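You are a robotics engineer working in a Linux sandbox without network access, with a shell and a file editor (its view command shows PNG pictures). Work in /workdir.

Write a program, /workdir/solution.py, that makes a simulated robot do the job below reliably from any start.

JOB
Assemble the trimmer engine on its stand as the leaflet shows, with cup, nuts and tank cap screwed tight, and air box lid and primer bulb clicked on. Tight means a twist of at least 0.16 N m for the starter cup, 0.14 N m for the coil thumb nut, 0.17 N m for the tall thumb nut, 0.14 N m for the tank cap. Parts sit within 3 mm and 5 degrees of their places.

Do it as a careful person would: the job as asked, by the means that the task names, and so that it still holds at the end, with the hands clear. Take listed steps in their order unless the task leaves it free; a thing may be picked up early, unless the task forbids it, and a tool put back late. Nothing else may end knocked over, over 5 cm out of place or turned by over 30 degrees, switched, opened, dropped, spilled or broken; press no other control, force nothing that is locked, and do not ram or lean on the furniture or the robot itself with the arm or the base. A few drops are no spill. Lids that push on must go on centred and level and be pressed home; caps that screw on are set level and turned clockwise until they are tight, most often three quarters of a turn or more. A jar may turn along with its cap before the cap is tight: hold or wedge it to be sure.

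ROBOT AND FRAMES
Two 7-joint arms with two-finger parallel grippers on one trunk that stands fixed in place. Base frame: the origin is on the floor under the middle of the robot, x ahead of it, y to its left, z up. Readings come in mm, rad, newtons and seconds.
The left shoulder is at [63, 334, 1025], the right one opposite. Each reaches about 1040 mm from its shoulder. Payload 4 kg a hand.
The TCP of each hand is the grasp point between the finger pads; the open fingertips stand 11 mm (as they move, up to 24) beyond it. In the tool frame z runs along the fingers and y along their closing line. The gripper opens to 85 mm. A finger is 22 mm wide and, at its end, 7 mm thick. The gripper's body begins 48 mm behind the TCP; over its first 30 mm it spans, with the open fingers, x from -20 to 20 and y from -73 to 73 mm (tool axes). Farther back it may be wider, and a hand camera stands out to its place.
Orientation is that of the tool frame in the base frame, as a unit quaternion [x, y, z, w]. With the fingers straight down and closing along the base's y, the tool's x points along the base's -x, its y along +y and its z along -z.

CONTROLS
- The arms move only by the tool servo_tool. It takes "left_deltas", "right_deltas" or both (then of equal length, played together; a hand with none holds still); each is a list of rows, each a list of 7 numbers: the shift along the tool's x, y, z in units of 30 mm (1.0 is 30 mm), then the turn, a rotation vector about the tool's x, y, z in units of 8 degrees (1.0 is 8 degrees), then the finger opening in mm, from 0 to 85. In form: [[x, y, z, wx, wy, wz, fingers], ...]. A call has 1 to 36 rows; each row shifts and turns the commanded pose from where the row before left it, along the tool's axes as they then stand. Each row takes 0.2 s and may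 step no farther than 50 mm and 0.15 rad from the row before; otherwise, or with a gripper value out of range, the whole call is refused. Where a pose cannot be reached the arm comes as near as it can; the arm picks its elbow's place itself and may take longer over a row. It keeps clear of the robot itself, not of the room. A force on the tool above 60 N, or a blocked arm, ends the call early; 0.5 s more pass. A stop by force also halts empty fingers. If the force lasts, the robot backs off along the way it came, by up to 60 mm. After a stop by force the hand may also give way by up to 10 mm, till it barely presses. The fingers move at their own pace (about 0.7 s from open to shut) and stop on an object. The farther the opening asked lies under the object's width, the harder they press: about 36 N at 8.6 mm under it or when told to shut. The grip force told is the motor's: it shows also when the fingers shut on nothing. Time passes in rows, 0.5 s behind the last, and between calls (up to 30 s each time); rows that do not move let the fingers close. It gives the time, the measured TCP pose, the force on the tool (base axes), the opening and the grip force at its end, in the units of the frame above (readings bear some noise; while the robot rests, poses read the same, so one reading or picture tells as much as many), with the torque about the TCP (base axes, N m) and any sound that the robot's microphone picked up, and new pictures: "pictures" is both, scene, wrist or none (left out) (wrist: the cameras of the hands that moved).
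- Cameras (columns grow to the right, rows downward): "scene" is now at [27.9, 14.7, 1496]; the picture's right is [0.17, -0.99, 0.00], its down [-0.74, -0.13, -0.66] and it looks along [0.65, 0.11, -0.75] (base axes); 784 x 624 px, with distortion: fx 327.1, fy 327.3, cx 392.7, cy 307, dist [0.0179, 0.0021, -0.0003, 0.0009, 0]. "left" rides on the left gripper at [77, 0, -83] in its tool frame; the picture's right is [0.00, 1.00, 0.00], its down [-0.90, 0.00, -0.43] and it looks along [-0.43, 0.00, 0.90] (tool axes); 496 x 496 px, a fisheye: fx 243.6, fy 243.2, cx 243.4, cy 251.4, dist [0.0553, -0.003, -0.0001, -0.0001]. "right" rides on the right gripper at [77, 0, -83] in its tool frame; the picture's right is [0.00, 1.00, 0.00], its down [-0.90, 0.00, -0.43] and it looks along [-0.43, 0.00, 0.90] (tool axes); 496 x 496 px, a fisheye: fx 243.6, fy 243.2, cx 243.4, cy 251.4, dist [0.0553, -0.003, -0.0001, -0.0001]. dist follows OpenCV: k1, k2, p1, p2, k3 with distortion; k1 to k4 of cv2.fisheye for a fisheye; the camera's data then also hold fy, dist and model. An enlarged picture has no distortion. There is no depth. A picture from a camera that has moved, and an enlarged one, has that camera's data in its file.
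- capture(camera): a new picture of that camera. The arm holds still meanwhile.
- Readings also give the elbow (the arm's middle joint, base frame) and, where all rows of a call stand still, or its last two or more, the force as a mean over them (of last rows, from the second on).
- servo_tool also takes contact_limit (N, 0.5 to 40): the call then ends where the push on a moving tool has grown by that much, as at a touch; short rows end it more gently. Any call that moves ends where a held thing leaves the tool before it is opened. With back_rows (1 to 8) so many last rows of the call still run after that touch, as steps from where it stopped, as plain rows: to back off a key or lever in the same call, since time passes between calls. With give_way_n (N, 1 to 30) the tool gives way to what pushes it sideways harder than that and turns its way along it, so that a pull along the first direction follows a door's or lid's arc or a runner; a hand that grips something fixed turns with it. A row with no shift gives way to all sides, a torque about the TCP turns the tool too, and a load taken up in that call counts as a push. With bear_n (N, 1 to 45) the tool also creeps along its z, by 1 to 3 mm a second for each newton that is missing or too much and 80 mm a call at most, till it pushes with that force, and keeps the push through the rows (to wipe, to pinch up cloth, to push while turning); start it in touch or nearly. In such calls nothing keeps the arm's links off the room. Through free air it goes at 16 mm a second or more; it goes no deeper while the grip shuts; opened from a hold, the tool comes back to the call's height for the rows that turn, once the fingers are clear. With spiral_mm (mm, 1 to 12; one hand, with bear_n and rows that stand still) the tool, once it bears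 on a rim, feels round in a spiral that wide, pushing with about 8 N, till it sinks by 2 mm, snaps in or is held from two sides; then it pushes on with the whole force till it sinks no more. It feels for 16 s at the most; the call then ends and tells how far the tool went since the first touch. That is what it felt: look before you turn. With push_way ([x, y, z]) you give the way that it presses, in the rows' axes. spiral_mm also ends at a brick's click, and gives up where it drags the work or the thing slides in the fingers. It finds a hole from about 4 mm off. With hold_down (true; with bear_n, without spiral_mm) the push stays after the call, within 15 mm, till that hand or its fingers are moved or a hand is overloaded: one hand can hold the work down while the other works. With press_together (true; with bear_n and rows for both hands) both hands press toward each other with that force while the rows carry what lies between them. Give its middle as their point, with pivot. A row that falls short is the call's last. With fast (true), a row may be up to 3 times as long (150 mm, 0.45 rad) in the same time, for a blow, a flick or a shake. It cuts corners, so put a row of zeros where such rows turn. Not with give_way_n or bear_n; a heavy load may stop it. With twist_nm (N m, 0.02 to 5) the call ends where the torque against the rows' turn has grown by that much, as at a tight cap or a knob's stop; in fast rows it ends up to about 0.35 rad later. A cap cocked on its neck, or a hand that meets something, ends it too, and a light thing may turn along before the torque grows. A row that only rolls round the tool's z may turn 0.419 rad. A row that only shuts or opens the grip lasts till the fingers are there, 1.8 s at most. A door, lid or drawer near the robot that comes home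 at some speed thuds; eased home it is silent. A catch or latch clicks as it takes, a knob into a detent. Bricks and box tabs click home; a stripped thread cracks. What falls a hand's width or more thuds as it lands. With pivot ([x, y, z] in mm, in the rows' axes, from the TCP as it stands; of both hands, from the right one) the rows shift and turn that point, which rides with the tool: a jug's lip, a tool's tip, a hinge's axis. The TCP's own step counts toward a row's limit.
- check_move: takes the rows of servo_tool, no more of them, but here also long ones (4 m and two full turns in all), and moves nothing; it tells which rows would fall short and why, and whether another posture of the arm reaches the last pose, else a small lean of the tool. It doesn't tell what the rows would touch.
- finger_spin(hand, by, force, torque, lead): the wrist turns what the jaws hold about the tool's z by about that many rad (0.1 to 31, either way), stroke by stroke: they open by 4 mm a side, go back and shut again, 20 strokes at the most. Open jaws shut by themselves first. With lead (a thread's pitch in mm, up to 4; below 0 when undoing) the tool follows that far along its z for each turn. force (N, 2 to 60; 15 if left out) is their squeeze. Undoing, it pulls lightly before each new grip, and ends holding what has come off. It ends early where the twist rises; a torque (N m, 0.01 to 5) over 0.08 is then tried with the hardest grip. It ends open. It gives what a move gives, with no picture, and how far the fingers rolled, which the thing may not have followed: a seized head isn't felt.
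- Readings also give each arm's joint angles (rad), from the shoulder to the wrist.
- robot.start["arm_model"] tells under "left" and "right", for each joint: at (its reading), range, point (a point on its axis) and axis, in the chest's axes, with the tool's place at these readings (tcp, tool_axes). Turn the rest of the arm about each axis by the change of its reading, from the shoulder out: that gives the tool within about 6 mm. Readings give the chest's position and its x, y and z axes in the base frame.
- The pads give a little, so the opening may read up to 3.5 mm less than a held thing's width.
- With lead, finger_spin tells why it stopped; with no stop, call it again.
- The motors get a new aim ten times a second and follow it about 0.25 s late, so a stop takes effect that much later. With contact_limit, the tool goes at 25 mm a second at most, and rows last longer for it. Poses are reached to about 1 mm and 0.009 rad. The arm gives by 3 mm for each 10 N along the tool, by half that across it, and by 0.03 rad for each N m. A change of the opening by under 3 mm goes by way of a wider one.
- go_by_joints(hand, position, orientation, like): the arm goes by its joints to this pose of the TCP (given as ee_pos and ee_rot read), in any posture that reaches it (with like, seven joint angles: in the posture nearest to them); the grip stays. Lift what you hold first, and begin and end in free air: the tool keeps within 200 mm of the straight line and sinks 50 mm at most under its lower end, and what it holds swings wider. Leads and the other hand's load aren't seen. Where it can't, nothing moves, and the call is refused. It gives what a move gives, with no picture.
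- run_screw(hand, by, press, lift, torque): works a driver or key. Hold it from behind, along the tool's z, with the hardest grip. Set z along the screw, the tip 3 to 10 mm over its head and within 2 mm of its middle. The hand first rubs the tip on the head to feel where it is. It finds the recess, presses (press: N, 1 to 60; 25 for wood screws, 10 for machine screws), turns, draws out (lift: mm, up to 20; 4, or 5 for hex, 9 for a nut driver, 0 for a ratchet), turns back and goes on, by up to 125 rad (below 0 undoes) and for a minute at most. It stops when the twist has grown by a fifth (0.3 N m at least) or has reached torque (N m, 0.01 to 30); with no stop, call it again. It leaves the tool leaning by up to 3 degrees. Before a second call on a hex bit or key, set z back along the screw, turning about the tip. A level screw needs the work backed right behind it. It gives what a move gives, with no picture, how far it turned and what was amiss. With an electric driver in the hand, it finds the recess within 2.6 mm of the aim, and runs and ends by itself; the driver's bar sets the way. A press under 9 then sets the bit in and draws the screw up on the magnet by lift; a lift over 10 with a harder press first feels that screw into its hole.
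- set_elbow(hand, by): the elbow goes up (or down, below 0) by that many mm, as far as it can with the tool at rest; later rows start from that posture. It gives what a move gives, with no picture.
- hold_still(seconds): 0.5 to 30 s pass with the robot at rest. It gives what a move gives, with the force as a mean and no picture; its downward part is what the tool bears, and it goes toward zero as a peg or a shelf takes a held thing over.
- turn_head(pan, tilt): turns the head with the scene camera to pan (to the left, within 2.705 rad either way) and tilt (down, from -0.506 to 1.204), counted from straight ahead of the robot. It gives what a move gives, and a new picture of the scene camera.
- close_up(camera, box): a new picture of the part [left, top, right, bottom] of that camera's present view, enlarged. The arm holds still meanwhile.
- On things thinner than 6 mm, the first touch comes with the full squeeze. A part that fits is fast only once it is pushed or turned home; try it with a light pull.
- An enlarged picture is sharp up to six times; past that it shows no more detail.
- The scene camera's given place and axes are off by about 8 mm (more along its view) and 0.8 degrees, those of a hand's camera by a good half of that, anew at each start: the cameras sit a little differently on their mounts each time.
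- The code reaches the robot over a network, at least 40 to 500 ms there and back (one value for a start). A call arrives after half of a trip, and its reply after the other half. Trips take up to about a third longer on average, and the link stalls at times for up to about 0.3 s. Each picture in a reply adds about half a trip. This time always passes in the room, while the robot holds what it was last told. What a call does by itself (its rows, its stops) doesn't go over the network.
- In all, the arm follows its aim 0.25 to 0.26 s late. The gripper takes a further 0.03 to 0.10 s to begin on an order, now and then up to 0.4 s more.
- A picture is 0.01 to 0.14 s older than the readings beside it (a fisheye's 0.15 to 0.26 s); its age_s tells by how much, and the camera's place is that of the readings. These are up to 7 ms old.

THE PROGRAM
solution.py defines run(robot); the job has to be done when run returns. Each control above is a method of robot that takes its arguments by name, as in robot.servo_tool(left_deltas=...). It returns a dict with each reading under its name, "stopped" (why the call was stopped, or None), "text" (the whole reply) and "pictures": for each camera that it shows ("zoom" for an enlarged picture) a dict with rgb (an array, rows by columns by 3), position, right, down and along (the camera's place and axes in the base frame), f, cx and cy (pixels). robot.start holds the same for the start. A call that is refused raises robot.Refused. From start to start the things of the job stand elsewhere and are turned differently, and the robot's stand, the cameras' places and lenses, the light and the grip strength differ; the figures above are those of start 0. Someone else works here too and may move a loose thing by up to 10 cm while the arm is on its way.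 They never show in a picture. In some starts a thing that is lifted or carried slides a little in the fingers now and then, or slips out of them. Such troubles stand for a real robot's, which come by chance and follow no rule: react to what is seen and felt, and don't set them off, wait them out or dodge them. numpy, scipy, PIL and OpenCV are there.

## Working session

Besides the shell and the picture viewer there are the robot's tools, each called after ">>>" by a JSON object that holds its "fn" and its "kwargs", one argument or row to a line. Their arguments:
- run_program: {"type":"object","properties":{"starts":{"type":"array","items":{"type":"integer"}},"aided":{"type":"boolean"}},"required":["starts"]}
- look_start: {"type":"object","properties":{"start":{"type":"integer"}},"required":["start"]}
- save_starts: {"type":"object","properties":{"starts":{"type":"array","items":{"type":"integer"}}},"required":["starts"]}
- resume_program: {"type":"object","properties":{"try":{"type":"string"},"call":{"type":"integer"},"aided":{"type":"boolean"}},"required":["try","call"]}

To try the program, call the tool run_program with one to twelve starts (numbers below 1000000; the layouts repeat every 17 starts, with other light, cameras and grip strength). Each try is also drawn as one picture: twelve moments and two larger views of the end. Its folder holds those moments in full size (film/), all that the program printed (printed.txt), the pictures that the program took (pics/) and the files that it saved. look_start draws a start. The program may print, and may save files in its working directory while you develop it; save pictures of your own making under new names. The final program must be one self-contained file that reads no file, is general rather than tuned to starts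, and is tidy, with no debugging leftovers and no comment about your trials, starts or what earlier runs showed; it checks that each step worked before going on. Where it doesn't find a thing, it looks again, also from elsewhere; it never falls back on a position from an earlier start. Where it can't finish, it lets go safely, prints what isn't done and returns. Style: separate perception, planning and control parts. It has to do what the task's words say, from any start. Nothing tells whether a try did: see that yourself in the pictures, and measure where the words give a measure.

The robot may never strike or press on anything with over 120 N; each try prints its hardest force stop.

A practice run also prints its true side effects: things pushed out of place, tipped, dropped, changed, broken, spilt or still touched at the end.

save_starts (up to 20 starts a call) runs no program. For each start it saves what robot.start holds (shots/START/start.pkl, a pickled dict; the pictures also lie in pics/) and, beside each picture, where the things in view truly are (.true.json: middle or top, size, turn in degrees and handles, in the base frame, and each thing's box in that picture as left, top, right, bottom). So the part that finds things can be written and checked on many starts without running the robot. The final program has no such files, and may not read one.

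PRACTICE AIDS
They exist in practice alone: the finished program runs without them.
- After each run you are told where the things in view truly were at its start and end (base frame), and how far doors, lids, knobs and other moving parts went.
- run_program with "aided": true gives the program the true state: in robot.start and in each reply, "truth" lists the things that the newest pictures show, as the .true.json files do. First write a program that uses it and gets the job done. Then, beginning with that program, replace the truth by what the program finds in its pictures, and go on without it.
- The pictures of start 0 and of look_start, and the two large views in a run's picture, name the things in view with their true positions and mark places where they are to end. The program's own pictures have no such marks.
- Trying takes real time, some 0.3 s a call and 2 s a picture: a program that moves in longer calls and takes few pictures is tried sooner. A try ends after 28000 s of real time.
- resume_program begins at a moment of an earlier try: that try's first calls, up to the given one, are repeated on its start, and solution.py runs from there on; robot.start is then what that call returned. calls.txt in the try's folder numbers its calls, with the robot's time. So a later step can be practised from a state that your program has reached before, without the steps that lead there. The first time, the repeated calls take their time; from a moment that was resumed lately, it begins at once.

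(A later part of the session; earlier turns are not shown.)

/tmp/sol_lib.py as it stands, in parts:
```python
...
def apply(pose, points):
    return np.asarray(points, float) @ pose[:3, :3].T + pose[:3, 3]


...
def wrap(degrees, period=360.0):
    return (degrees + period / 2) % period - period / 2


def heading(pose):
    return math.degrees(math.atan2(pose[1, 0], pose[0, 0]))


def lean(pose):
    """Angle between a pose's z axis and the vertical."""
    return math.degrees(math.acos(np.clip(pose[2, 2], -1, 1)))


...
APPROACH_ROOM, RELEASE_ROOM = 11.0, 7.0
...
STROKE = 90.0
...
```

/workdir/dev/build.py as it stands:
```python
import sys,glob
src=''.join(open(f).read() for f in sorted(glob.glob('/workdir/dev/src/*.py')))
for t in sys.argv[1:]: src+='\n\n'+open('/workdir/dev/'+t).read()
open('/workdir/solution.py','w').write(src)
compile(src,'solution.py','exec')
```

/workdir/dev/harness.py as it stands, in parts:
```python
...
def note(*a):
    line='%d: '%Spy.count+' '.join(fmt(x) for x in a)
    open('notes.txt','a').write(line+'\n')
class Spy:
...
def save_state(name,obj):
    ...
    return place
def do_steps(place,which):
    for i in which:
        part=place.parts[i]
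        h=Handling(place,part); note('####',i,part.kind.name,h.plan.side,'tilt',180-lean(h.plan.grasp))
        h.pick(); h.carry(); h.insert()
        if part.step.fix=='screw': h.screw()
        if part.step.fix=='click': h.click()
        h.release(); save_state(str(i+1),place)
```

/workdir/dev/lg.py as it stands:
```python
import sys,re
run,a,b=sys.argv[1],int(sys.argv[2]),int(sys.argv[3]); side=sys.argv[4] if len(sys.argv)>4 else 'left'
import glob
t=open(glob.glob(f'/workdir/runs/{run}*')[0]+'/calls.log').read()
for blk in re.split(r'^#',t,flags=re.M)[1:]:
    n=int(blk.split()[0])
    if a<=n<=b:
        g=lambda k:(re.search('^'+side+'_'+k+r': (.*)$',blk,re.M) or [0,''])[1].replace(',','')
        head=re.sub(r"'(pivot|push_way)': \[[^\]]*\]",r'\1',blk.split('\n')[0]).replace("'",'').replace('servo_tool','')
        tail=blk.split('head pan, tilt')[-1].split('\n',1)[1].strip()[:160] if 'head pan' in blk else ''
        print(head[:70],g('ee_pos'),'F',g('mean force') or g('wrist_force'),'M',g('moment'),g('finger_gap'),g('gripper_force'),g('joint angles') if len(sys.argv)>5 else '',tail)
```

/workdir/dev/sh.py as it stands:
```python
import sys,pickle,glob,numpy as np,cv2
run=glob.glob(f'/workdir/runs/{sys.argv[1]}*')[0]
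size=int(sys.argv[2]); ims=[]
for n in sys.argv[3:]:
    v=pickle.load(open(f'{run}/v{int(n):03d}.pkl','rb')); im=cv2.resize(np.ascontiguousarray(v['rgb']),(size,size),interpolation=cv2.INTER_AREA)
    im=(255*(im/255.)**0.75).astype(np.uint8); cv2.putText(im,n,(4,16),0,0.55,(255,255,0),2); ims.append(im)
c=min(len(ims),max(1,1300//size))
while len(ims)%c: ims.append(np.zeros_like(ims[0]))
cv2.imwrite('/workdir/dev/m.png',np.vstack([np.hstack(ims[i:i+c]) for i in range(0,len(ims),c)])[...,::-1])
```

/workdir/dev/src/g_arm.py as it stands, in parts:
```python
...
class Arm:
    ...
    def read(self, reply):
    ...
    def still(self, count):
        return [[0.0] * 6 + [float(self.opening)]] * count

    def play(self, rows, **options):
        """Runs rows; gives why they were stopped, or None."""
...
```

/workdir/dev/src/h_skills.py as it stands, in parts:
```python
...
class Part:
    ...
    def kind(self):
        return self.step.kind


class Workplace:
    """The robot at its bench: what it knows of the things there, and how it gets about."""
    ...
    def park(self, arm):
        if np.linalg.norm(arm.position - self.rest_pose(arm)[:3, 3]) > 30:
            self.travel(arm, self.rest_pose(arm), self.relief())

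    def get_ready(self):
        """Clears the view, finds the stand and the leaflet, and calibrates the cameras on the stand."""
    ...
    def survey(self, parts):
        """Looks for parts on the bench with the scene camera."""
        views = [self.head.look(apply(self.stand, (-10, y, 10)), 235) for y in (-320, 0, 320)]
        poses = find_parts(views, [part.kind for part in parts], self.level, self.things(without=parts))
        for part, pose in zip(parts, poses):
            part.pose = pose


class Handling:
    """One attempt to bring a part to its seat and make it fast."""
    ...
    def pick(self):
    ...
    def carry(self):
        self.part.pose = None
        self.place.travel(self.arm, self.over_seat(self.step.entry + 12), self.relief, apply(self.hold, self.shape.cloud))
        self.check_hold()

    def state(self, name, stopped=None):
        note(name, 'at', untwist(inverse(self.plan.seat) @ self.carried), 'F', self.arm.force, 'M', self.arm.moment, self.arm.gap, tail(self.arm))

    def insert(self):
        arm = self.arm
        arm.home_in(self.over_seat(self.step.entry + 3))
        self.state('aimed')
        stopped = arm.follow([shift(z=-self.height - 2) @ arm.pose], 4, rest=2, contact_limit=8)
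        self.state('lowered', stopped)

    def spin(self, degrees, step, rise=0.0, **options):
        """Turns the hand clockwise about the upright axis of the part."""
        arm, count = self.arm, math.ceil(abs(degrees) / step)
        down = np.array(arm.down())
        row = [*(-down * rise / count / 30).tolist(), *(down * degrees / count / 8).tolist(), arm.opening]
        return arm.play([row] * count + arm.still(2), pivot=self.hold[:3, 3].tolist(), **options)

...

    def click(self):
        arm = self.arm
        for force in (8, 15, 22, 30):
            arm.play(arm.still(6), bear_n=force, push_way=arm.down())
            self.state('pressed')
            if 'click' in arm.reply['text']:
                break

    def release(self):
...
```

```bash
cd /workdir/dev; cut -c1-200 ../runs/020_start0/notes.txt | sed 's/ stopped in row/ STOP/' | awk 'NR<=11 || NR%2==0'; python3 sh.py 020 430 $(ls ../runs/020_start0/v*.pkl | sed 's/.*v\([0-9]*\).pkl/\1/' | tail -3)
```

```text
273: #### 5 coil thumb nut left tilt 12.00
274: travelled [1.5 -0.23 -2.2] [0.38 0.61 -0.04 1.9 0.07 0.43 -0.13] 2.60
275: seen [-0.11 -0.20] 0.00 0.97
277: down None [-0.53 -0.33 -0.90]
279: gripped 20.00 [0.18 0.12 0.18] [0.40 -0.87 0.69 0.15 -0.23 -0.23] 0.97
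280: travelled [0.24 -0.42 1.4] [0.42 1.1 0.24 0.65 -0.05 1.3 -0.83] -8.95
281: hold [-0.13 -0.22 -0.15 -0.02 2.6 -0.00] 0.85 20.00
283: aimed at [-0.08 -0.17 16.0 0.15 -0.23 -0.42] F [-0.25 -0.22 -0.29] M [0.01 -0.04 0.01] 20.00 
284: lowered at [-0.08 -1.2 4.1 -0.01 -0.26 -0.44] F [-2.8 -0.69 6.8] M [-0.08 -0.02 0.02] 20.00 STOP 7 (left hand): the force on the tool changed by as much as was asked; 's line, as far al
285: stroke at [-0.86 -0.31 4.2 -0.12 -0.05 -90.6] F [-3.0 1.4 2.2] M [0.03 0.03 -0.04] 20.00 
289: stroke at [-0.26 0.53 3.5 -0.32 -0.03 -90.2] F [-2.5 1.4 2.4] M [0.04 0.04 0.06] 20.10 
293: stroke at [-0.27 0.81 3.7 -0.66 0.36 -90.3] F [-2.6 0.98 2.9] M [0.11 -0.07 0.05] 20.30 
301: stroke at [0.07 1.2 3.0 -0.52 0.09 -90.4] F [-0.92 2.1 2.9] M [0.05 0.05 0.02] 20.00 
309: stroke at [-0.40 0.76 4.1 -0.63 1.2 -90.6] F [-0.24 1.1 2.3] M [0.06 0.00 0.02] 20.10 
317: stroke at [-0.31 1.2 2.5 -0.64 1.4 -91.0] F [-0.98 1.3 2.7] M [0.02 0.01 -0.01] 20.00 
325: stroke at [-0.61 1.5 1.9 0.14 2.2 -91.3] F [-2.4 1.3 3.2] M [0.00 0.01 0.03] 19.80 
333: stroke at [0.10 2.3 1.2 0.82 3.0 -91.0] F [-0.64 1.9 2.4] M [0.04 0.02 0.02] 20.10 
341: stroke at [-0.13 2.7 0.29 1.4 4.1 -92.1] F [-1.5 2.3 3.3] M [0.11 -0.13 -0.01] 19.90 
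349: stroke at [-0.32 2.8 -0.12 1.7 4.5 -92.3] F [-0.90 2.9 2.7] M [0.03 0.02 -0.01] 18.80 
357: stroke at [-0.10 3.2 0.29 2.4 6.0 -93.1] F [-1.3 0.36 2.2] M [0.11 -0.13 0.01] 18.80 
365: stroke at [-0.93 3.7 0.58 2.6 8.6 -87.4] F [-2.7 0.10 2.3] M [0.13 -0.11 0.02] 18.50 
373: stroke at [-1.7 2.4 2.0 2.2 9.5 -80.6] F [-0.20 -2.6 3.2] M [0.00 -0.02 -0.01] 20.70 
382: t [(26.0, 818.0)] at [-3.7 -1.6 2.1 -4.0 9.0 -9.2] F [5.5 -5.9 -0.24] M [-0.10 -0.10 -0.04] 20.30 
386: t [(20.0, 818.0)] at [-3.6 -1.5 2.3 -3.7 9.2 -15.1] F [5.6 -6.9 0.38] M [0.02 -0.11 -0.06] 20.30 
390: t [(14.0, 818.0)] at [-3.7 -1.0 2.4 -2.9 9.7 -21.0] F [0.82 -5.3 0.70] M [0.01 0.02 -0.06] 20.30 
394: t [(9.0, 818.0)] at [-3.6 -0.66 2.1 -2.4 9.9 -27.2] F [1.4 -5.4 1.4] M [0.12 0.03 -0.02] 20.30 
398: t [(3.0, 818.0)] at [-3.5 -0.26 2.1 -2.0 9.9 -33.1] F [0.46 -5.0 1.3] M [0.06 -0.03 0.03] 20.30 
402: t [(-3.0, 818.0)] at [-3.6 0.25 2.3 -1.4 10.0 -39.0] F [0.86 -4.0 1.7] M [0.05 0.00 0.03] 20.30 
406: t [(-9.0, 818.0)] at [-3.5 0.68 2.3 -0.92 10.3 -44.9] F [0.42 -4.5 1.7] M [0.11 -0.08 -0.03] 20.30 
410: t [(-15.0, 818.0)] at [-3.2 0.96 2.6 -0.48 10.0 -51.1] F [0.38 -4.5 2.2] M [0.03 -0.01 0.01] 20.10 
414: t [(-20.0, 818.0)] at [-3.0 1.5 2.6 0.23 10.5 -57.1] F [-2.4 -3.0 2.3] M [0.06 -0.01 0.01] 20.10 
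418: t [(-26.0, 818.0)] at [-3.0 1.7 2.2 0.89 10.6 -63.0] F [-2.7 -3.1 2.2] M [-0.01 0.01 0.01] 20.10 
422: t [(-32.0, 818.0)] at [-2.5 2.1 2.2 1.3 10.4 -69.0] F [-0.10 -2.4 2.4] M [0.05 -0.01 -0.02] 20.10 
427: released [-0.29 -0.51 0.34 0.35 -0.40 -0.00] 1.00
```

View /workdir/dev/m.png

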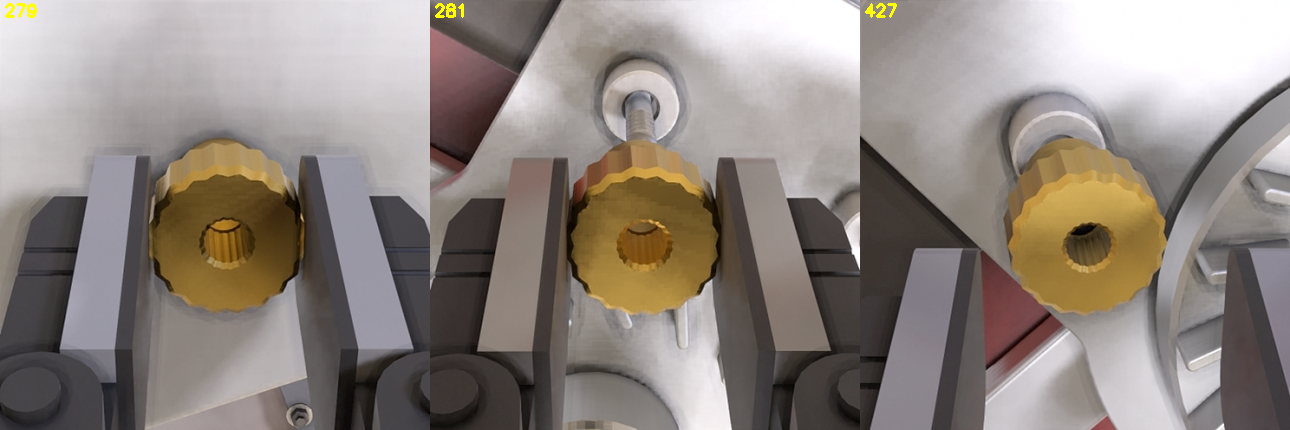

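```bash
cd /workdir/dev; python3 - <<'EOF'
p='src/h_skills.py'; s=open(p).read()
a=s.index('    def spin('); b=s.index('    def click(')
s=s[:a]+'''    def spin(self, degrees, step, rise=0.0):
        """Rows that turn the hand clockwise about the part's axis."""
        count, up = math.ceil(abs(degrees) / step), self.hold[:3, 2]
        return [[*(up * rise / count / 30).tolist(), *(-up * degrees / count / 8).tolist(), self.arm.opening]] * count

    def regrip(self, degrees, height):
        arm = self.arm
        arm.opening = self.width + RELEASE_ROOM
        rows = arm.still(1) + self.spin(-degrees, 8, height - self.height) + arm.still(2)
        arm.opening = 0.0
        arm.play(rows + arm.still(3), pivot=self.hold[:3, 3].tolist())

    def screw(self):
        arm, start = self.arm, self.height
        for stroke in range(32):
            before = arm.pose
            stopped = arm.play(self.spin(STROKE, 8) + arm.still(1), pivot=self.hold[:3, 3].tolist(),
                               bear_n=3, push_way=(-self.hold[:3, 2]).tolist(), twist_nm=0.1)
            self.state('stroke %d' % stroke)
            self.regrip(wrap(heading(before) - heading(arm.pose)) if stopped else STROKE, max(start - 0.28 * (stroke + 1), 0) + 0.5)
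            if stopped:
                break
        for k in range(self.extra):
            arm.play(self.spin(3, 1.5) + arm.still(2), pivot=self.hold[:3, 3].tolist())
            r = arm.robot.capture(camera=arm.side) if k % 3 == 0 else {}
            self.state('t %s' % [(t['yaw'], t['foot_top_z'][0]) for t in r.get('truth', []) if np.linalg.norm(np.array(t['centre']) - apply(self.plan.seat, self.shape.middle)) < 6])

'''+s[b:]
open(p,'w').write(s)
EOF
cat > x2.py <<'EOF'
def run(robot):
    Spy.robot=robot
    place=Workplace(Spy()); place.get_ready(); save_state('0',place)
    Handling.extra=16
    do_steps(place,[0,2,3,4,5,7,8,9,10,11,12,13,14,15,16])
EOF
python3 build.py harness.py x2.py
```

```text
(no output)
```

>>> {"fn": "run_program", "kwargs": {
  "starts": [0],
  "aided": true
}}

```text
start 0: the program crashed; ended at 210 s after 85 calls; force stops 0; side effects: none; picture: runs/021_start0/film.png
truly, at the start (base frame, mm): finned flywheel middle [601.0, 340.0, 754.0], turned -71.0 degrees; coil spacer middle [579.0, 146.0, 745.0], turned -87.0 degrees; coil spacer middle [609.0, -23.0, 745.0], turned -116.0 degrees; ignition coil middle [540.0, -74.0, 749.0], turned -75.0 degrees; fan cover middle [770.0, 343.0, 771.0], turned -95.0 degrees; pull starter middle [782.0, -135.0, 756.0], turned -82.0 degrees; pleated filter middle [660.0, -91.0, 749.0], turned -95.0 degrees; tank mount middle [623.0, 445.0, 749.0], turned -109.0 degrees; tank mount middle [641.0, 565.0, 749.0], turned -112.0 degrees; fuel tank middle [753.0, 500.0, 773.0], turned -98.0 degrees; starter cup middle [540.0, 243.0, 748.0], turned -104.0 degrees; coil thumb nut middle [516.0, 136.0, 751.0], turned -110.0 degrees; coil thumb nut middle [517.0, 67.0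, 751.0], turned -129.0 degrees; tall thumb nut middle [706.0, -309.0, 752.0], turned -94.0 degrees; tall thumb nut middle [891.0, -301.0, 752.0], turned -60.0 degrees; air box lid middle [629.0, -199.0, 750.0], turned -75.0 degrees
truly, at the end (base frame, mm): finned flywheel middle [695.0, 100.0, 817.0], turned -82.0 degrees; coil spacer middle [757.0, 127.0, 805.0], turned -47.0 degrees; coil spacer middle [757.0, 75.0, 805.0], turned -125.0 degrees; ignition coil middle [512.0, -82.0, 749.0], turned -94.0 degrees; fan cover middle [770.0, 343.0, 771.0], turned -95.0 degrees; pull starter middle [782.0, -135.0, 756.0], turned -82.0 degrees; pleated filter middle [660.0, -91.0, 749.0], turned -95.0 degrees; tank mount middle [623.0, 445.0, 749.0], turned -109.0 degrees; tank mount middle [641.0, 565.0, 749.0], turned -112.0 degrees; fuel tank middle [753.0, 500.0, 773.0], turned -98.0 degrees; starter cup middle [540.0, 243.0, 748.0], turned -104.0 degrees; coil thumb nut middle [516.0, 136.0, 751.0], turned -110.0 degrees; coil thumb nut middle [517.0, 67.0, 751.0], turned -129.0 degrees; tall thumb nut middle [706.0, -309.0, 752.0], turned -94.0 degrees; tall thumb nut middle [891.0, -301.0, 752.0], turned -60.0 degrees; air box lid middle [629.0, -199.0, 750.0], turned -75.0 degrees
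Traceback (most recent call last):
  File "solution.py", line 1383, in run
    do_steps(place,[0,2,3,4,5,7,8,9,10,11,12,13,14,15,16])
    ~~~~~~~~^^^^^^^^^^^^^^^^^^^^^^^^^^^^^^^^^^^^^^^^^^^^^^
  File "solution.py", line 1373, in do_steps
    h.pick(); h.carry(); h.insert()
              ~~~~~~~^^
  File "solution.py", line 1253, in carry
    self.place.travel(self.arm, self.over_seat(self.step.entry + 12), self.relief, apply(self.hold, self.shape.cloud))
    ~~~~~~~~~~~~~~~~~^^^^^^^^^^^^^^^^^^^^^^^^^^^^^^^^^^^^^^^^^^^^^^^^^^^^^^^^^^^^^^^^^^^^^^^^^^^^^^^^^^^^^^^^^^^^^^^^^
  File "solution.py", line 1139, in travel
    raise Trouble(f'the {arm.side} arm was stopped on its way: {stopped}')
<run_path>.Trouble: the left arm was stopped on its way: stopped in row 8 (left hand): the held thing left the tool; the commanded pose is now the measured one
```

```bash
cd /workdir/dev; tail -n 8 ../runs/021_start0/notes.txt | cut -c1-200; python3 lg.py 021 79 85; python3 lg.py 017 259 265; cat ../runs/021_start0/printed.txt | tail -3
```

```text
75: lowered at [0.15 0.23 0.02 0.14 -0.34 -0.38] F [-1.1 -1.5 3.7] M [-0.01 0.04 -0.03] 13.40 
78: released [-0.52 0.05 0.26 -0.07 0.75 -0.00] 0.90
78: == state 4 call 78
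78: #### 4 ignition coil left tilt 12.00
79: travelled [0.99 0.39 -0.19] [0.78 0.90 -0.02 1.2 0.25 0.92 -1.2] 3.09
80: seen [-0.17 -0.29] -0.01 0.92
82: down None [-0.14 -0.62 0.01]
84: gripped 22.10 [-0.15 0.03 -0.17] [1.3 -0.48 0.08 -0.04 0.35 0.06] 0.90
79  {left_deltas: 15 rows} [538.8 -75.0 815.4] F [0.06 0.0 -0.36] M [-0.02 -0.01 0.01] 32.1 0.1  
80 close_up {camera: left, box: [174, 196, 321, 343]}  F  M     
81  {left_deltas: 4 rows} [538.1 -75.9 786.3] F [0.17 -0.11 -0.33] M [0.03 -0.03 0.0] 32.1 0.2  
82  {left_deltas: 4 rows, contact_limit: 8} [537.5 -76.3 775.6] F [-0.9 0.1 0.3] M [-0.02 0.04 -0.02] 32.1 0.0  
83  {left_deltas: 3 rows} [537.7 -75.8 775.3] F [-0.15 0.03 -0.17] M [0.03 -0.01 -0.02] 22.1 32.2  
84 close_up {camera: left, box: [155, 198, 342, 384]}  F  M     
85  {left_deltas: 17 rows} [587.3 -34.9 916.2] F [3.8 3.6 1.0] M [-0.36 0.26 -0.05] 12.2 0.0  stopped in row 8 (left hand): the held thing left the tool; the commanded pose is now the measured one
259  {left_deltas: 15 rows} [539.0 -74.5 815.8] F [0.11 -0.08 -0.5] M [-0.01 0.01 -0.03] 32.3 0.1  
260 close_up {camera: left, box: [175, 196, 321, 343]}  F  M     
261  {left_deltas: 4 rows} [537.2 -75.1 787.6] F [-0.01 0.02 -0.38] M [0.01 -0.03 -0.01] 32.3 0.1  
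262  {left_deltas: 4 rows, contact_limit: 8} [537.9 -76.2 775.7] F [0.1 0.1 0.3] M [-0.01 0.0 0.02] 32.3 0.0  
263  {left_deltas: 3 rows} [537.8 -76.3 776.5] F [-0.28 0.16 1.33] M [0.04 -0.04 0.04] 22.0 32.6  
264 close_up {camera: left, box: [155, 197, 340, 382]}  F  M     
265  {left_deltas: 17 rows} [756.5 102.1 878.9] F [0.17 0.04 -1.37] M [0.0 0.02 0.01] 22.0 32.4  
  File "solution.py", line 1139, in travel
    raise Trouble(f'the {arm.side} arm was stopped on its way: {stopped}')
<run_path>.Trouble: the left arm was stopped on its way: stopped in row 8 (left hand): the held thing left the tool; the commanded pose is now the measured one
```

```bash
cd /workdir/dev; python3 - <<'EOF'
p='harness.py'; s=open(p).read()
a=s.index('def do_steps')
s=s[:a]+'''def do_steps(place,which):
    for i in which:
        part=place.parts[i]
        for attempt in range(3):
            try:
                h=Handling(place,part); note('####',i,part.kind.name,h.plan.side,'tilt',180-lean(h.plan.grasp))
                h.pick(); h.carry(); h.insert()
                if part.step.fix=='screw': h.screw()
                if part.step.fix=='click': h.click()
                h.release(); save_state(str(i+1),place); break
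            except Trouble as t:
                note('TROUBLE',t); place.park(h.arm); place.survey([p for p in place.parts if not p.done])
                if part.pose is None: note('lost'); break
'''
open(p,'w').write(s)
EOF
python3 build.py harness.py x2.py
```

```text
(no output)
```

>>> {"fn": "run_program", "kwargs": {
  "starts": [17],
  "aided": true
}}

```text
start 17: the program ran to its end; ended at 1243 s after 486 calls; force stops 0; side effects: none; picture: runs/022_start17/film.png
truly, at the start (base frame, mm): finned flywheel middle [601.0, 340.0, 754.0], turned -71.0 degrees; coil spacer middle [579.0, 146.0, 745.0], turned -87.0 degrees; coil spacer middle [609.0, -23.0, 745.0], turned -116.0 degrees; ignition coil middle [540.0, -74.0, 749.0], turned -75.0 degrees; fan cover middle [770.0, 343.0, 771.0], turned -95.0 degrees; pull starter middle [782.0, -135.0, 756.0], turned -82.0 degrees; pleated filter middle [660.0, -91.0, 749.0], turned -95.0 degrees; tank mount middle [623.0, 445.0, 749.0], turned -109.0 degrees; tank mount middle [641.0, 565.0, 749.0], turned -112.0 degrees; fuel tank middle [753.0, 500.0, 773.0], turned -98.0 degrees; starter cup middle [540.0, 243.0, 748.0], turned -104.0 degrees; coil thumb nut middle [516.0, 136.0, 751.0], turned -110.0 degrees; coil thumb nut middle [517.0, 67.0, 751.0], turned -129.0 degrees; tall thumb nut middle [706.0, -309.0, 752.0], turned -94.0 degrees; tall thumb nut middle [891.0, -301.0, 752.0], turned -60.0 degrees; air box lid middle [629.0, -199.0, 750.0], turned -75.0 degrees
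truly, at the end (base frame, mm): finned flywheel middle [695.0, 100.0, 817.0], turned -85.0 degrees; coil spacer middle [757.0, 126.0, 805.0], turned -89.0 degrees; ignition coil middle [758.0, 101.0, 819.0], turned -90.0 degrees; fan cover middle [712.0, 391.0, 775.0], turned -93.0 degrees; pull starter middle [682.0, 99.0, 864.0], turned -90.0 degrees; tank mount middle [769.0, 222.0, 769.0], turned -124.0 degrees; tank mount middle [661.0, 222.0, 769.0], turned -142.0 degrees; fuel tank middle [691.0, 481.0, 768.0], turned -72.0 degrees; starter cup middle [540.0, 243.0, 748.0], turned -104.0 degrees; coil thumb nut middle [515.0, 143.0, 748.0], turned -156.0 degrees; coil thumb nut middle [757.0, 126.0, 829.0], turned 95.0 degrees; tall thumb nut middle [706.0, -309.0, 752.0], turned -94.0 degrees; tall thumb nut middle [695.0, 164.0, 871.0], turned 20.0 degrees; air box lid middle [761.0, -16.0, 800.0], turned -89.0 degrees; primer bulb middle [691.0, -16.0, 796.0], turned -105.0 degrees; tank cap middle [713.0, 221.0, 769.0], turned 176.0 degrees
```

```bash
cd /workdir/dev; cat > nt.sh <<'EOF'
#!/bin/bash
# nt.sh run from to [exclude-regex]
awk -F: -v a=$2 -v b=$3 '$1>=a && $1<=b' /workdir/runs/$1*/notes.txt | grep -Ev "${4:-^$}" | sed -E 's/stopped in row ([0-9]+) \((left|right) hand\): /STOP\1 /; s/the force on the tool changed.*/contact/; s/; the commanded pose is now the measured one//' | cut -c1-${W:-190}
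EOF
chmod +x nt.sh; ./nt.sh 022 79 999 'travelled|seen|down|state|stroke [0-9]*[1235679] |t \[\]'
```

```text
79: released [-0.48 -0.49 0.76 0.00 0.64 -0.00] 0.85
79: #### 4 ignition coil left tilt 12.00
85: gripped 21.90 [0.22 0.08 0.20] [0.01 -0.17 -0.02 -0.08 0.07 -0.22] 0.83
87: hold [-0.07 0.01 0.10 0.02 -0.33 0.00] 0.83 21.90
89: aimed at [-0.19 -0.05 25.9 -0.22 -0.22 -0.09] F [0.00 0.09 -1.1] M [0.01 -0.03 -0.01] 21.90 
90: lowered at [-0.21 -0.15 0.08 -0.22 -0.33 -0.09] F [0.26 1.4 1.4] M [-0.02 -0.01 -0.01] 21.90 
93: released [-0.27 0.27 1.2 -0.51 0.53 0.27] 0.82
93: #### 5 coil thumb nut left tilt 12.00
99: gripped 20.20 [-0.10 -0.11 0.48] [-1.5 0.34 -1.6 0.34 0.14 -0.36] 0.93
100: TROUBLE the left arm was stopped on its way: STOP7 the held thing left the tool
104: #### 5 coil thumb nut left tilt 12.00
110: gripped 19.60 [-0.12 -0.06 0.08] [-0.45 0.31 0.51 -0.07 -0.05 0.11] 0.90
112: hold [-0.51 0.12 0.37 -0.01 1.1 -0.00] 0.88 19.60
114: aimed at [-0.09 -0.29 16.3 -0.06 -0.06 -0.13] F [-0.06 0.05 -0.17] M [-0.01 -0.05 -0.03] 19.60 
115: lowered at [-0.15 0.05 3.7 -0.15 -0.13 -0.03] F [0.50 0.50 -0.90] M [0.06 -0.03 0.03] 18.40 STOP6 contact
116: stroke 0 at [0.14 -0.18 3.3 -0.21 -0.34 -90.1] F [-0.90 0.00 2.5] M [-0.01 0.08 -0.01] 18.40 
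124: stroke 4 at [1.6 1.9 1.8 -0.11 -0.60 -90.0] F [2.9 0.70 1.7] M [-0.03 0.00 0.05] 18.40 
132: stroke 8 at [2.3 3.4 0.70 0.43 -0.42 -90.0] F [2.3 2.8 2.3] M [0.02 -0.07 0.03] 18.40 
136: stroke 10 at [2.5 3.7 -1.3 0.07 -0.60 -90.0] F [1.0 5.4 3.2] M [-0.03 0.09 -0.02] 18.40 
144: stroke 14 at [2.8 4.4 -1.3 0.33 -0.31 -89.8] F [0.30 3.8 1.7] M [-0.02 -0.08 0.07] 18.40 
152: stroke 18 at [3.2 5.0 -1.2 0.15 -0.48 -89.7] F [4.0 5.1 1.5] M [0.06 -0.06 0.02] 18.30 
156: stroke 20 at [4.3 6.5 -1.3 0.42 -0.76 -89.8] F [2.3 6.7 2.4] M [0.13 -0.06 0.07] 18.40 
161: t [(139.0, 818.0)] at [-1.9 1.2 1.8 -0.86 -0.63 -3.1] F [6.6 -9.4 0.29] M [-0.14 -0.07 -0.06] 18.40 
165: t [(131.0, 818.0)] at [-1.5 1.5 1.9 -0.74 -0.49 -11.9] F [3.8 -8.2 0.07] M [-0.16 -0.08 -0.05] 18.40 
169: t [(122.0, 818.0)] at [-1.4 1.8 2.0 -0.67 -0.40 -20.8] F [3.8 -8.4 0.04] M [-0.10 -0.10 -0.02] 18.40 
173: t [(113.0, 818.0)] at [-1.2 2.1 1.9 -0.48 -0.54 -29.6] F [0.97 -7.0 0.13] M [-0.11 -0.09 -0.01] 18.40 
177: t [(104.0, 818.0)] at [-0.57 2.1 1.9 -0.48 -0.92 -38.7] F [3.0 -7.2 0.11] M [-0.13 -0.07 -0.03] 18.40 
181: t [(95.0, 818.0)] at [-0.02 2.2 2.1 -0.24 -0.67 -47.5] F [3.2 -6.6 -0.24] M [-0.11 -0.08 0.00] 18.40 
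184: released [-0.36 -0.49 2.1 0.79 0.03 -0.00] 0.98
184: #### 7 primer bulb right tilt 8.00
191: gripped 20.70 [-0.12 -0.04 0.23] [0.50 0.11 0.06 0.08 0.00 -0.08] 0.97
193: hold [-0.99 0.11 0.83 0.01 2.8 0.00] 0.98 20.70
195: aimed at [0.16 0.15 10.2 0.12 -0.16 -0.42] F [-0.20 0.26 -0.32] M [0.03 0.00 0.05] 20.70 
196: lowered at [0.08 0.22 0.61 0.12 -0.39 -0.42] F [-0.84 -0.25 4.2] M [0.02 0.02 -0.02] 20.70 
197: pressed at [0.23 0.19 0.41 0.12 -0.50 -0.43] F [-1.2 -1.2 7.2] M [0.01 0.01 0.00] 20.70 
198: pressed at [0.23 -0.04 -0.77 0.23 -0.73 -0.42] F [-3.6 -2.6 13.2] M [-0.02 0.04 0.03] 20.70 heard: snap
199: pressed at [1.1 0.19 -3.0 0.23 -0.73 -0.42] F [-6.6 -3.9 19.7] M [-0.06 0.16 0.02] 20.70 
200: pressed at [1.1 0.19 -3.0 0.22 -0.85 -0.28] F [-10.5 -5.3 28.6] M [-0.15 0.25 0.03] 20.70 
203: released [-1.4 -0.69 -1.6 0.42 -0.69 -0.00] 0.97
203: #### 8 air filter right tilt 16.00
209: gripped 41.80 [0.06 0.04 -0.12] [-0.03 -0.16 0.35 0.06 0.36 0.13] 0.99
211: hold [0.47 0.00 -0.72 -0.05 -0.05 0.00] 0.98 41.80
212: aimed at [-0.17 -0.30 11.3 -0.17 0.26 0.02] F [-0.01 -0.03 -0.22] M [0.02 0.00 -0.02] 41.80 
213: lowered at [-0.07 -0.03 5.4 -0.06 -0.08 0.03] F [0.40 -1.3 -0.60] M [0.00 0.00 0.02] 41.80 STOP5 contact
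216: released [-0.36 -0.31 0.60 -0.01 -0.17 0.37] 0.92
216: #### 9 air box lid right tilt 16.00
222: gripped 56.10 [0.16 0.15 0.00] [0.20 -0.23 -0.24 -0.14 0.05 0.40] 0.96
224: hold [0.23 -0.04 -0.26 -0.03 0.21 -0.00] 0.98 56.10
225: aimed at [0.33 -0.18 18.7 0.00 -0.51 0.11] F [0.16 -0.35 -0.40] M [-0.03 -0.01 -0.01] 56.10 
226: lowered at [0.63 1.0 5.5 0.00 -0.51 0.11] F [-0.20 0.00 0.40] M [-0.02 0.01 0.02] 56.10 STOP7 contact
227: pressed at [0.73 1.0 5.4 -0.32 -0.50 -0.06] F [-2.1 -0.87 6.6] M [-0.20 0.22 -0.04] 56.10 
228: pressed at [0.91 1.0 4.8 -0.58 -0.86 0.14] F [-5.9 -2.4 12.9] M [-0.35 0.12 0.03] 56.10 
229: pressed at [2.1 1.6 -0.25 -0.14 -1.2 0.32] F [-7.8 -3.2 18.3] M [-0.25 0.04 0.07] 56.90 
230: pressed at [3.4 1.7 -3.8 0.10 -1.4 0.23] F [-9.5 -5.5 25.3] M [-0.25 0.21 0.03] 56.40 
233: released [-0.32 -0.04 2.3 -0.17 -0.13 0.91] 0.98
233: #### 10 tank mount left tilt 8.00
240: gripped 11.50 [-0.03 0.01 0.13] [-0.41 -0.33 -0.32 0.18 0.22 -0.14] 0.74
242: hold [-0.19 0.11 0.32 0.05 1.1 0.00] 0.80 11.50
244: aimed at [0.34 0.18 19.4 0.44 0.11 0.02] F [-0.11 0.13 0.10] M [0.04 0.01 -0.02] 11.50 
245: lowered at [-0.03 -0.27 11.4 0.44 0.11 0.02] F [0.10 -0.50 0.10] M [0.00 0.05 0.00] 11.10 STOP6 contact
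248: released [-0.30 -0.05 0.42 0.17 0.47 -0.00] 0.85
248: #### 11 tank mount left tilt 8.00
254: gripped 12.00 [-0.02 -0.13 0.60] [-0.42 -0.07 -1.4 0.11 0.14 0.10] 0.75
256: hold [-0.17 0.11 0.12 -0.04 -1.0 0.00] 0.72 12.00
259: aimed at [-0.15 -0.43 19.0 -0.21 -0.20 -0.25] F [0.02 0.14 0.04] M [-0.04 0.02 0.01] 12.00 
260: lowered at [-0.93 0.51 -0.58 -0.21 -0.20 -0.25] F [-0.69 0.35 3.2] M [0.05 -0.01 0.04] 12.00 
263: released [0.01 -0.08 0.24 -0.00 0.60 0.00] 0.93
263: #### 12 fuel tank left tilt 8.00
269: gripped 31.60 [0.08 -0.01 0.21] [-1.4 -0.25 0.22 0.01 0.23 -0.26] 0.78
270: TROUBLE the left arm was stopped on its way: STOP11 the held thing left the tool
274: lost
274: #### 13 tank cap left tilt 8.00
280: gripped 41.10 [0.27 -0.17 0.24] [-0.32 -0.20 0.66 0.33 0.04 -0.10] 0.96
282: hold [0.38 0.09 -0.45 -0.07 0.01 0.00] 0.93 41.10
283: aimed at [-0.15 -0.23 17.1 0.35 0.22 -0.22] F [0.16 0.03 -0.17] M [0.05 0.00 -0.02] 41.10 
284: lowered at [0.55 -1.2 -0.89 0.35 0.22 -0.22] F [0.04 0.18 -0.59] M [0.01 0.00 0.02] 41.10 
285: stroke 0 at [-0.15 -0.40 -21.5 0.21 0.19 -90.0] F [-0.20 0.30 0.60] M [0.01 0.01 0.00] 41.10 
293: stroke 4 at [0.39 -1.7 -20.8 0.47 0.19 -90.1] F [-0.20 0.10 0.40] M [0.00 0.03 -0.01] 0.00 
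301: stroke 8 at [-0.40 -0.93 -21.4 0.22 0.31 -90.1] F [-0.40 -0.20 0.40] M [0.01 -0.01 0.01] 0.00 
305: stroke 10 at [0.68 -2.2 -20.0 0.22 0.19 -90.1] F [-0.40 0.60 -0.70] M [-0.03 0.00 0.01] 0.00 
313: stroke 14 at [-0.90 -1.4 -19.0 0.10 0.05 -90.2] F [0.60 0.30 0.40] M [0.02 -0.01 0.01] 0.00 
321: stroke 18 at [-2.1 0.64 -18.9 0.24 0.18 -90.3] F [-0.30 -0.50 0.50] M [0.00 0.00 0.01] 0.00 
325: stroke 20 at [-2.4 1.8 -20.0 0.22 0.31 -90.1] F [-0.20 0.60 0.00] M [0.01 -0.01 0.02] 0.00 
333: stroke 24 at [-2.9 3.8 -19.2 0.23 0.05 -90.2] F [0.20 0.30 -0.40] M [-0.01 0.05 0.02] 0.00 
341: stroke 28 at [-4.3 4.3 -19.2 0.21 0.06 -90.0] F [0.40 -0.50 0.20] M [0.02 -0.01 -0.01] 0.00 
345: stroke 30 at [-4.8 5.1 -19.4 0.09 0.31 -90.1] F [-0.30 -0.80 0.60] M [0.00 0.06 -0.03] 0.00 
373: released [0.20 -0.56 -1.3 0.03 0.03 0.00] 0.11
373: #### 14 fan cover left tilt 8.00
379: gripped 53.30 [-0.14 0.10 0.11] [1.3 -0.72 -0.44 -0.34 -0.17 -0.00] 0.86
380: TROUBLE the left arm was stopped on its way: STOP9 the held thing left the tool
384: lost
384: #### 15 pull starter right tilt 20.00
390: gripped 48.20 [-0.07 0.16 2.4] [-0.08 -0.24 -1.5 -0.15 -0.22 -0.53] 0.79
392: hold [0.33 0.05 -0.37 0.17 0.54 0.00] 0.86 48.20
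394: aimed at [0.34 0.21 21.0 -0.06 -0.11 -0.00] F [0.22 -0.19 -1.4] M [0.02 -0.01 0.01] 48.20 
395: lowered at [0.02 -1.00 -2.3 0.05 -0.09 0.02] F [-0.05 1.7 -1.5] M [0.07 0.03 -0.04] 48.20 
398: released [0.37 -0.44 -5.3 1.0 0.06 -0.14] 0.69
398: #### 16 tall thumb nut right tilt 32.00
404: gripped 23.70 [-0.07 -0.12 0.08] [0.72 -0.25 0.20 0.04 -0.09 -0.33] 0.81
407: hold [-0.53 -0.05 0.58 -0.03 -0.72 -0.00] 0.93 23.70
410: aimed at [-0.12 -0.53 15.1 -0.21 0.08 -0.18] F [0.02 0.12 -0.29] M [-0.01 0.01 0.01] 23.70 
411: lowered at [0.05 -0.73 5.9 -0.20 -0.25 -0.10] F [-2.5 -2.0 6.1] M [0.05 0.04 0.02] 23.70 
412: stroke 0 at [-0.20 -0.10 5.9 -0.16 -0.05 -90.0] F [-0.50 0.30 1.8] M [-0.01 -0.01 0.01] 23.70 
420: stroke 4 at [-0.16 -0.86 2.5 -0.36 -0.25 -90.4] F [1.6 -0.60 2.3] M [0.03 -0.07 -0.03] 23.70 
428: stroke 8 at [-0.13 -1.8 0.71 -0.09 -0.32 -90.3] F [-1.3 -1.6 4.2] M [-0.04 0.02 -0.03] 23.70 
432: stroke 10 at [-0.21 -0.57 1.7 -0.41 -0.21 -90.1] F [1.4 -0.80 2.7] M [-0.06 0.00 0.02] 23.70 
440: stroke 14 at [-0.18 -0.14 0.34 0.05 0.09 -90.2] F [-1.0 -1.5 4.1] M [0.00 0.00 -0.05] 23.30 
448: stroke 18 at [-0.13 -1.4 0.24 -0.52 -0.12 -90.5] F [-1.1 -1.6 1.4] M [-0.05 0.10 -0.05] 23.30 
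452: stroke 20 at [-0.12 -0.40 -0.54 -0.10 0.05 -90.4] F [-2.9 -2.2 3.2] M [-0.08 0.13 -0.03] 23.30 
460: stroke 24 at [1.1 -1.0 -0.91 -0.20 -0.13 -14.8] F [-0.20 1.5 -0.10] M [0.01 -0.01 -0.10] 23.30 STOP3 the torque grew by the amount asked
463: t [(22.0, 859.0)] at [0.63 -0.97 0.38 -0.52 -0.07 -2.3] F [-0.21 0.62 0.04] M [0.00 0.01 0.15] 23.90 
467: t [(22.0, 859.0)] at [0.58 -0.68 0.20 -0.36 -0.18 -11.5] F [-0.52 -0.15 -0.26] M [0.00 -0.02 0.04] 23.00 
471: t [(20.0, 859.0)] at [0.71 -0.87 0.16 -0.48 -0.40 -20.0] F [0.34 0.03 0.04] M [0.07 -0.02 0.22] 23.60 
475: t [(20.0, 859.0)] at [1.1 -1.3 0.32 -0.53 -0.18 -29.2] F [2.6 0.26 -0.10] M [0.02 -0.05 0.11] 23.90 
479: t [(20.0, 859.0)] at [1.2 -1.8 0.48 -0.41 -0.49 -38.5] F [1.4 -1.1 0.02] M [-0.01 -0.02 0.05] 23.60 
483: t [(20.0, 859.0)] at [1.1 -1.6 0.26 -0.11 -0.49 -47.2] F [0.39 -1.7 -0.27] M [0.02 0.03 0.21] 23.30 
486: released [-0.24 -0.63 -4.2 -0.44 -0.79 0.00] 0.83
```

```bash
cd /workdir/runs; for d in 011* 012* 017* 020* 021* 022*; do echo $d $(stat -c '%y' $d/solution.py $d/film.png $(ls -t $d/pics/* | tail -1) $(ls -t $d/pics/* | head -1) | cut -c12-19) $(tail -1 $d/calls.txt); done; stat -c '%y %n' 022*/state_*.pkl | cut -c12-19,36- | sort | head -20; nproc
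```

```text
011_start3 18:27:04 00:00:00 00:00:00 00:00:00 26 57.9 s servo_tool
011_start4 18:26:32 00:00:00 00:00:00 00:00:00 26 62.2 s servo_tool
011_start5 18:26:30 00:00:00 00:00:00 00:00:00 26 61.4 s servo_tool
011_start6 18:26:58 00:00:00 00:00:00 00:00:00 26 64.2 s servo_tool
011_start7 18:27:03 00:00:00 00:00:00 00:00:00 26 58.4 s servo_tool
011_start8 18:26:30 00:00:00 00:00:00 00:00:00 26 56.1 s servo_tool
011_start9 18:26:33 00:00:00 00:00:00 00:00:00 26 60.1 s servo_tool
012_start10 18:29:25 00:00:00 00:00:00 00:00:00 26 60.6 s servo_tool
012_start11 18:28:52 00:00:00 00:00:00 00:00:00 26 54.1 s servo_tool
012_start12 18:29:32 00:00:00 00:00:00 00:00:00 26 58.1 s servo_tool
012_start13 18:29:27 00:00:00 00:00:00 00:00:00 26 59.1 s servo_tool
012_start14 18:28:52 00:00:00 00:00:00 00:00:00 26 56.2 s servo_tool
012_start15 18:28:52 00:00:00 00:00:00 00:00:00 26 55.6 s servo_tool
012_start16 18:28:52 00:00:00 00:00:00 00:00:00 26 64.9 s servo_tool
017_start0 19:29:40 00:00:00 00:00:00 00:00:00 273 716.0 s close_up
020_start0 19:55:18 00:00:00 00:00:00 00:00:00 427 1050.6 s close_up
021_start0 20:14:27 00:00:00 00:00:00 00:00:00 85 210.1 s servo_tool
022_start17 20:19:29 00:00:00 00:00:00 00:00:00 486 1242.4 s close_up
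20:21:12 022_start17/state_0.pkl
20:21:50 022_start17/state_1.pkl
20:22:22 022_start17/state_3.pkl
20:22:51 022_start17/state_4.pkl
20:23:26 022_start17/state_5.pkl
20:30:32 022_start17/state_6.pkl
20:31:15 022_start17/state_8.pkl
20:31:38 022_start17/state_9.pkl
20:32:13 022_start17/state_10.pkl
20:32:45 022_start17/state_11.pkl
20:33:14 022_start17/state_12.pkl
20:37:59 022_start17/state_14.pkl
20:39:02 022_start17/state_16.pkl
20:43:48 022_start17/state_17.pkl
2
```

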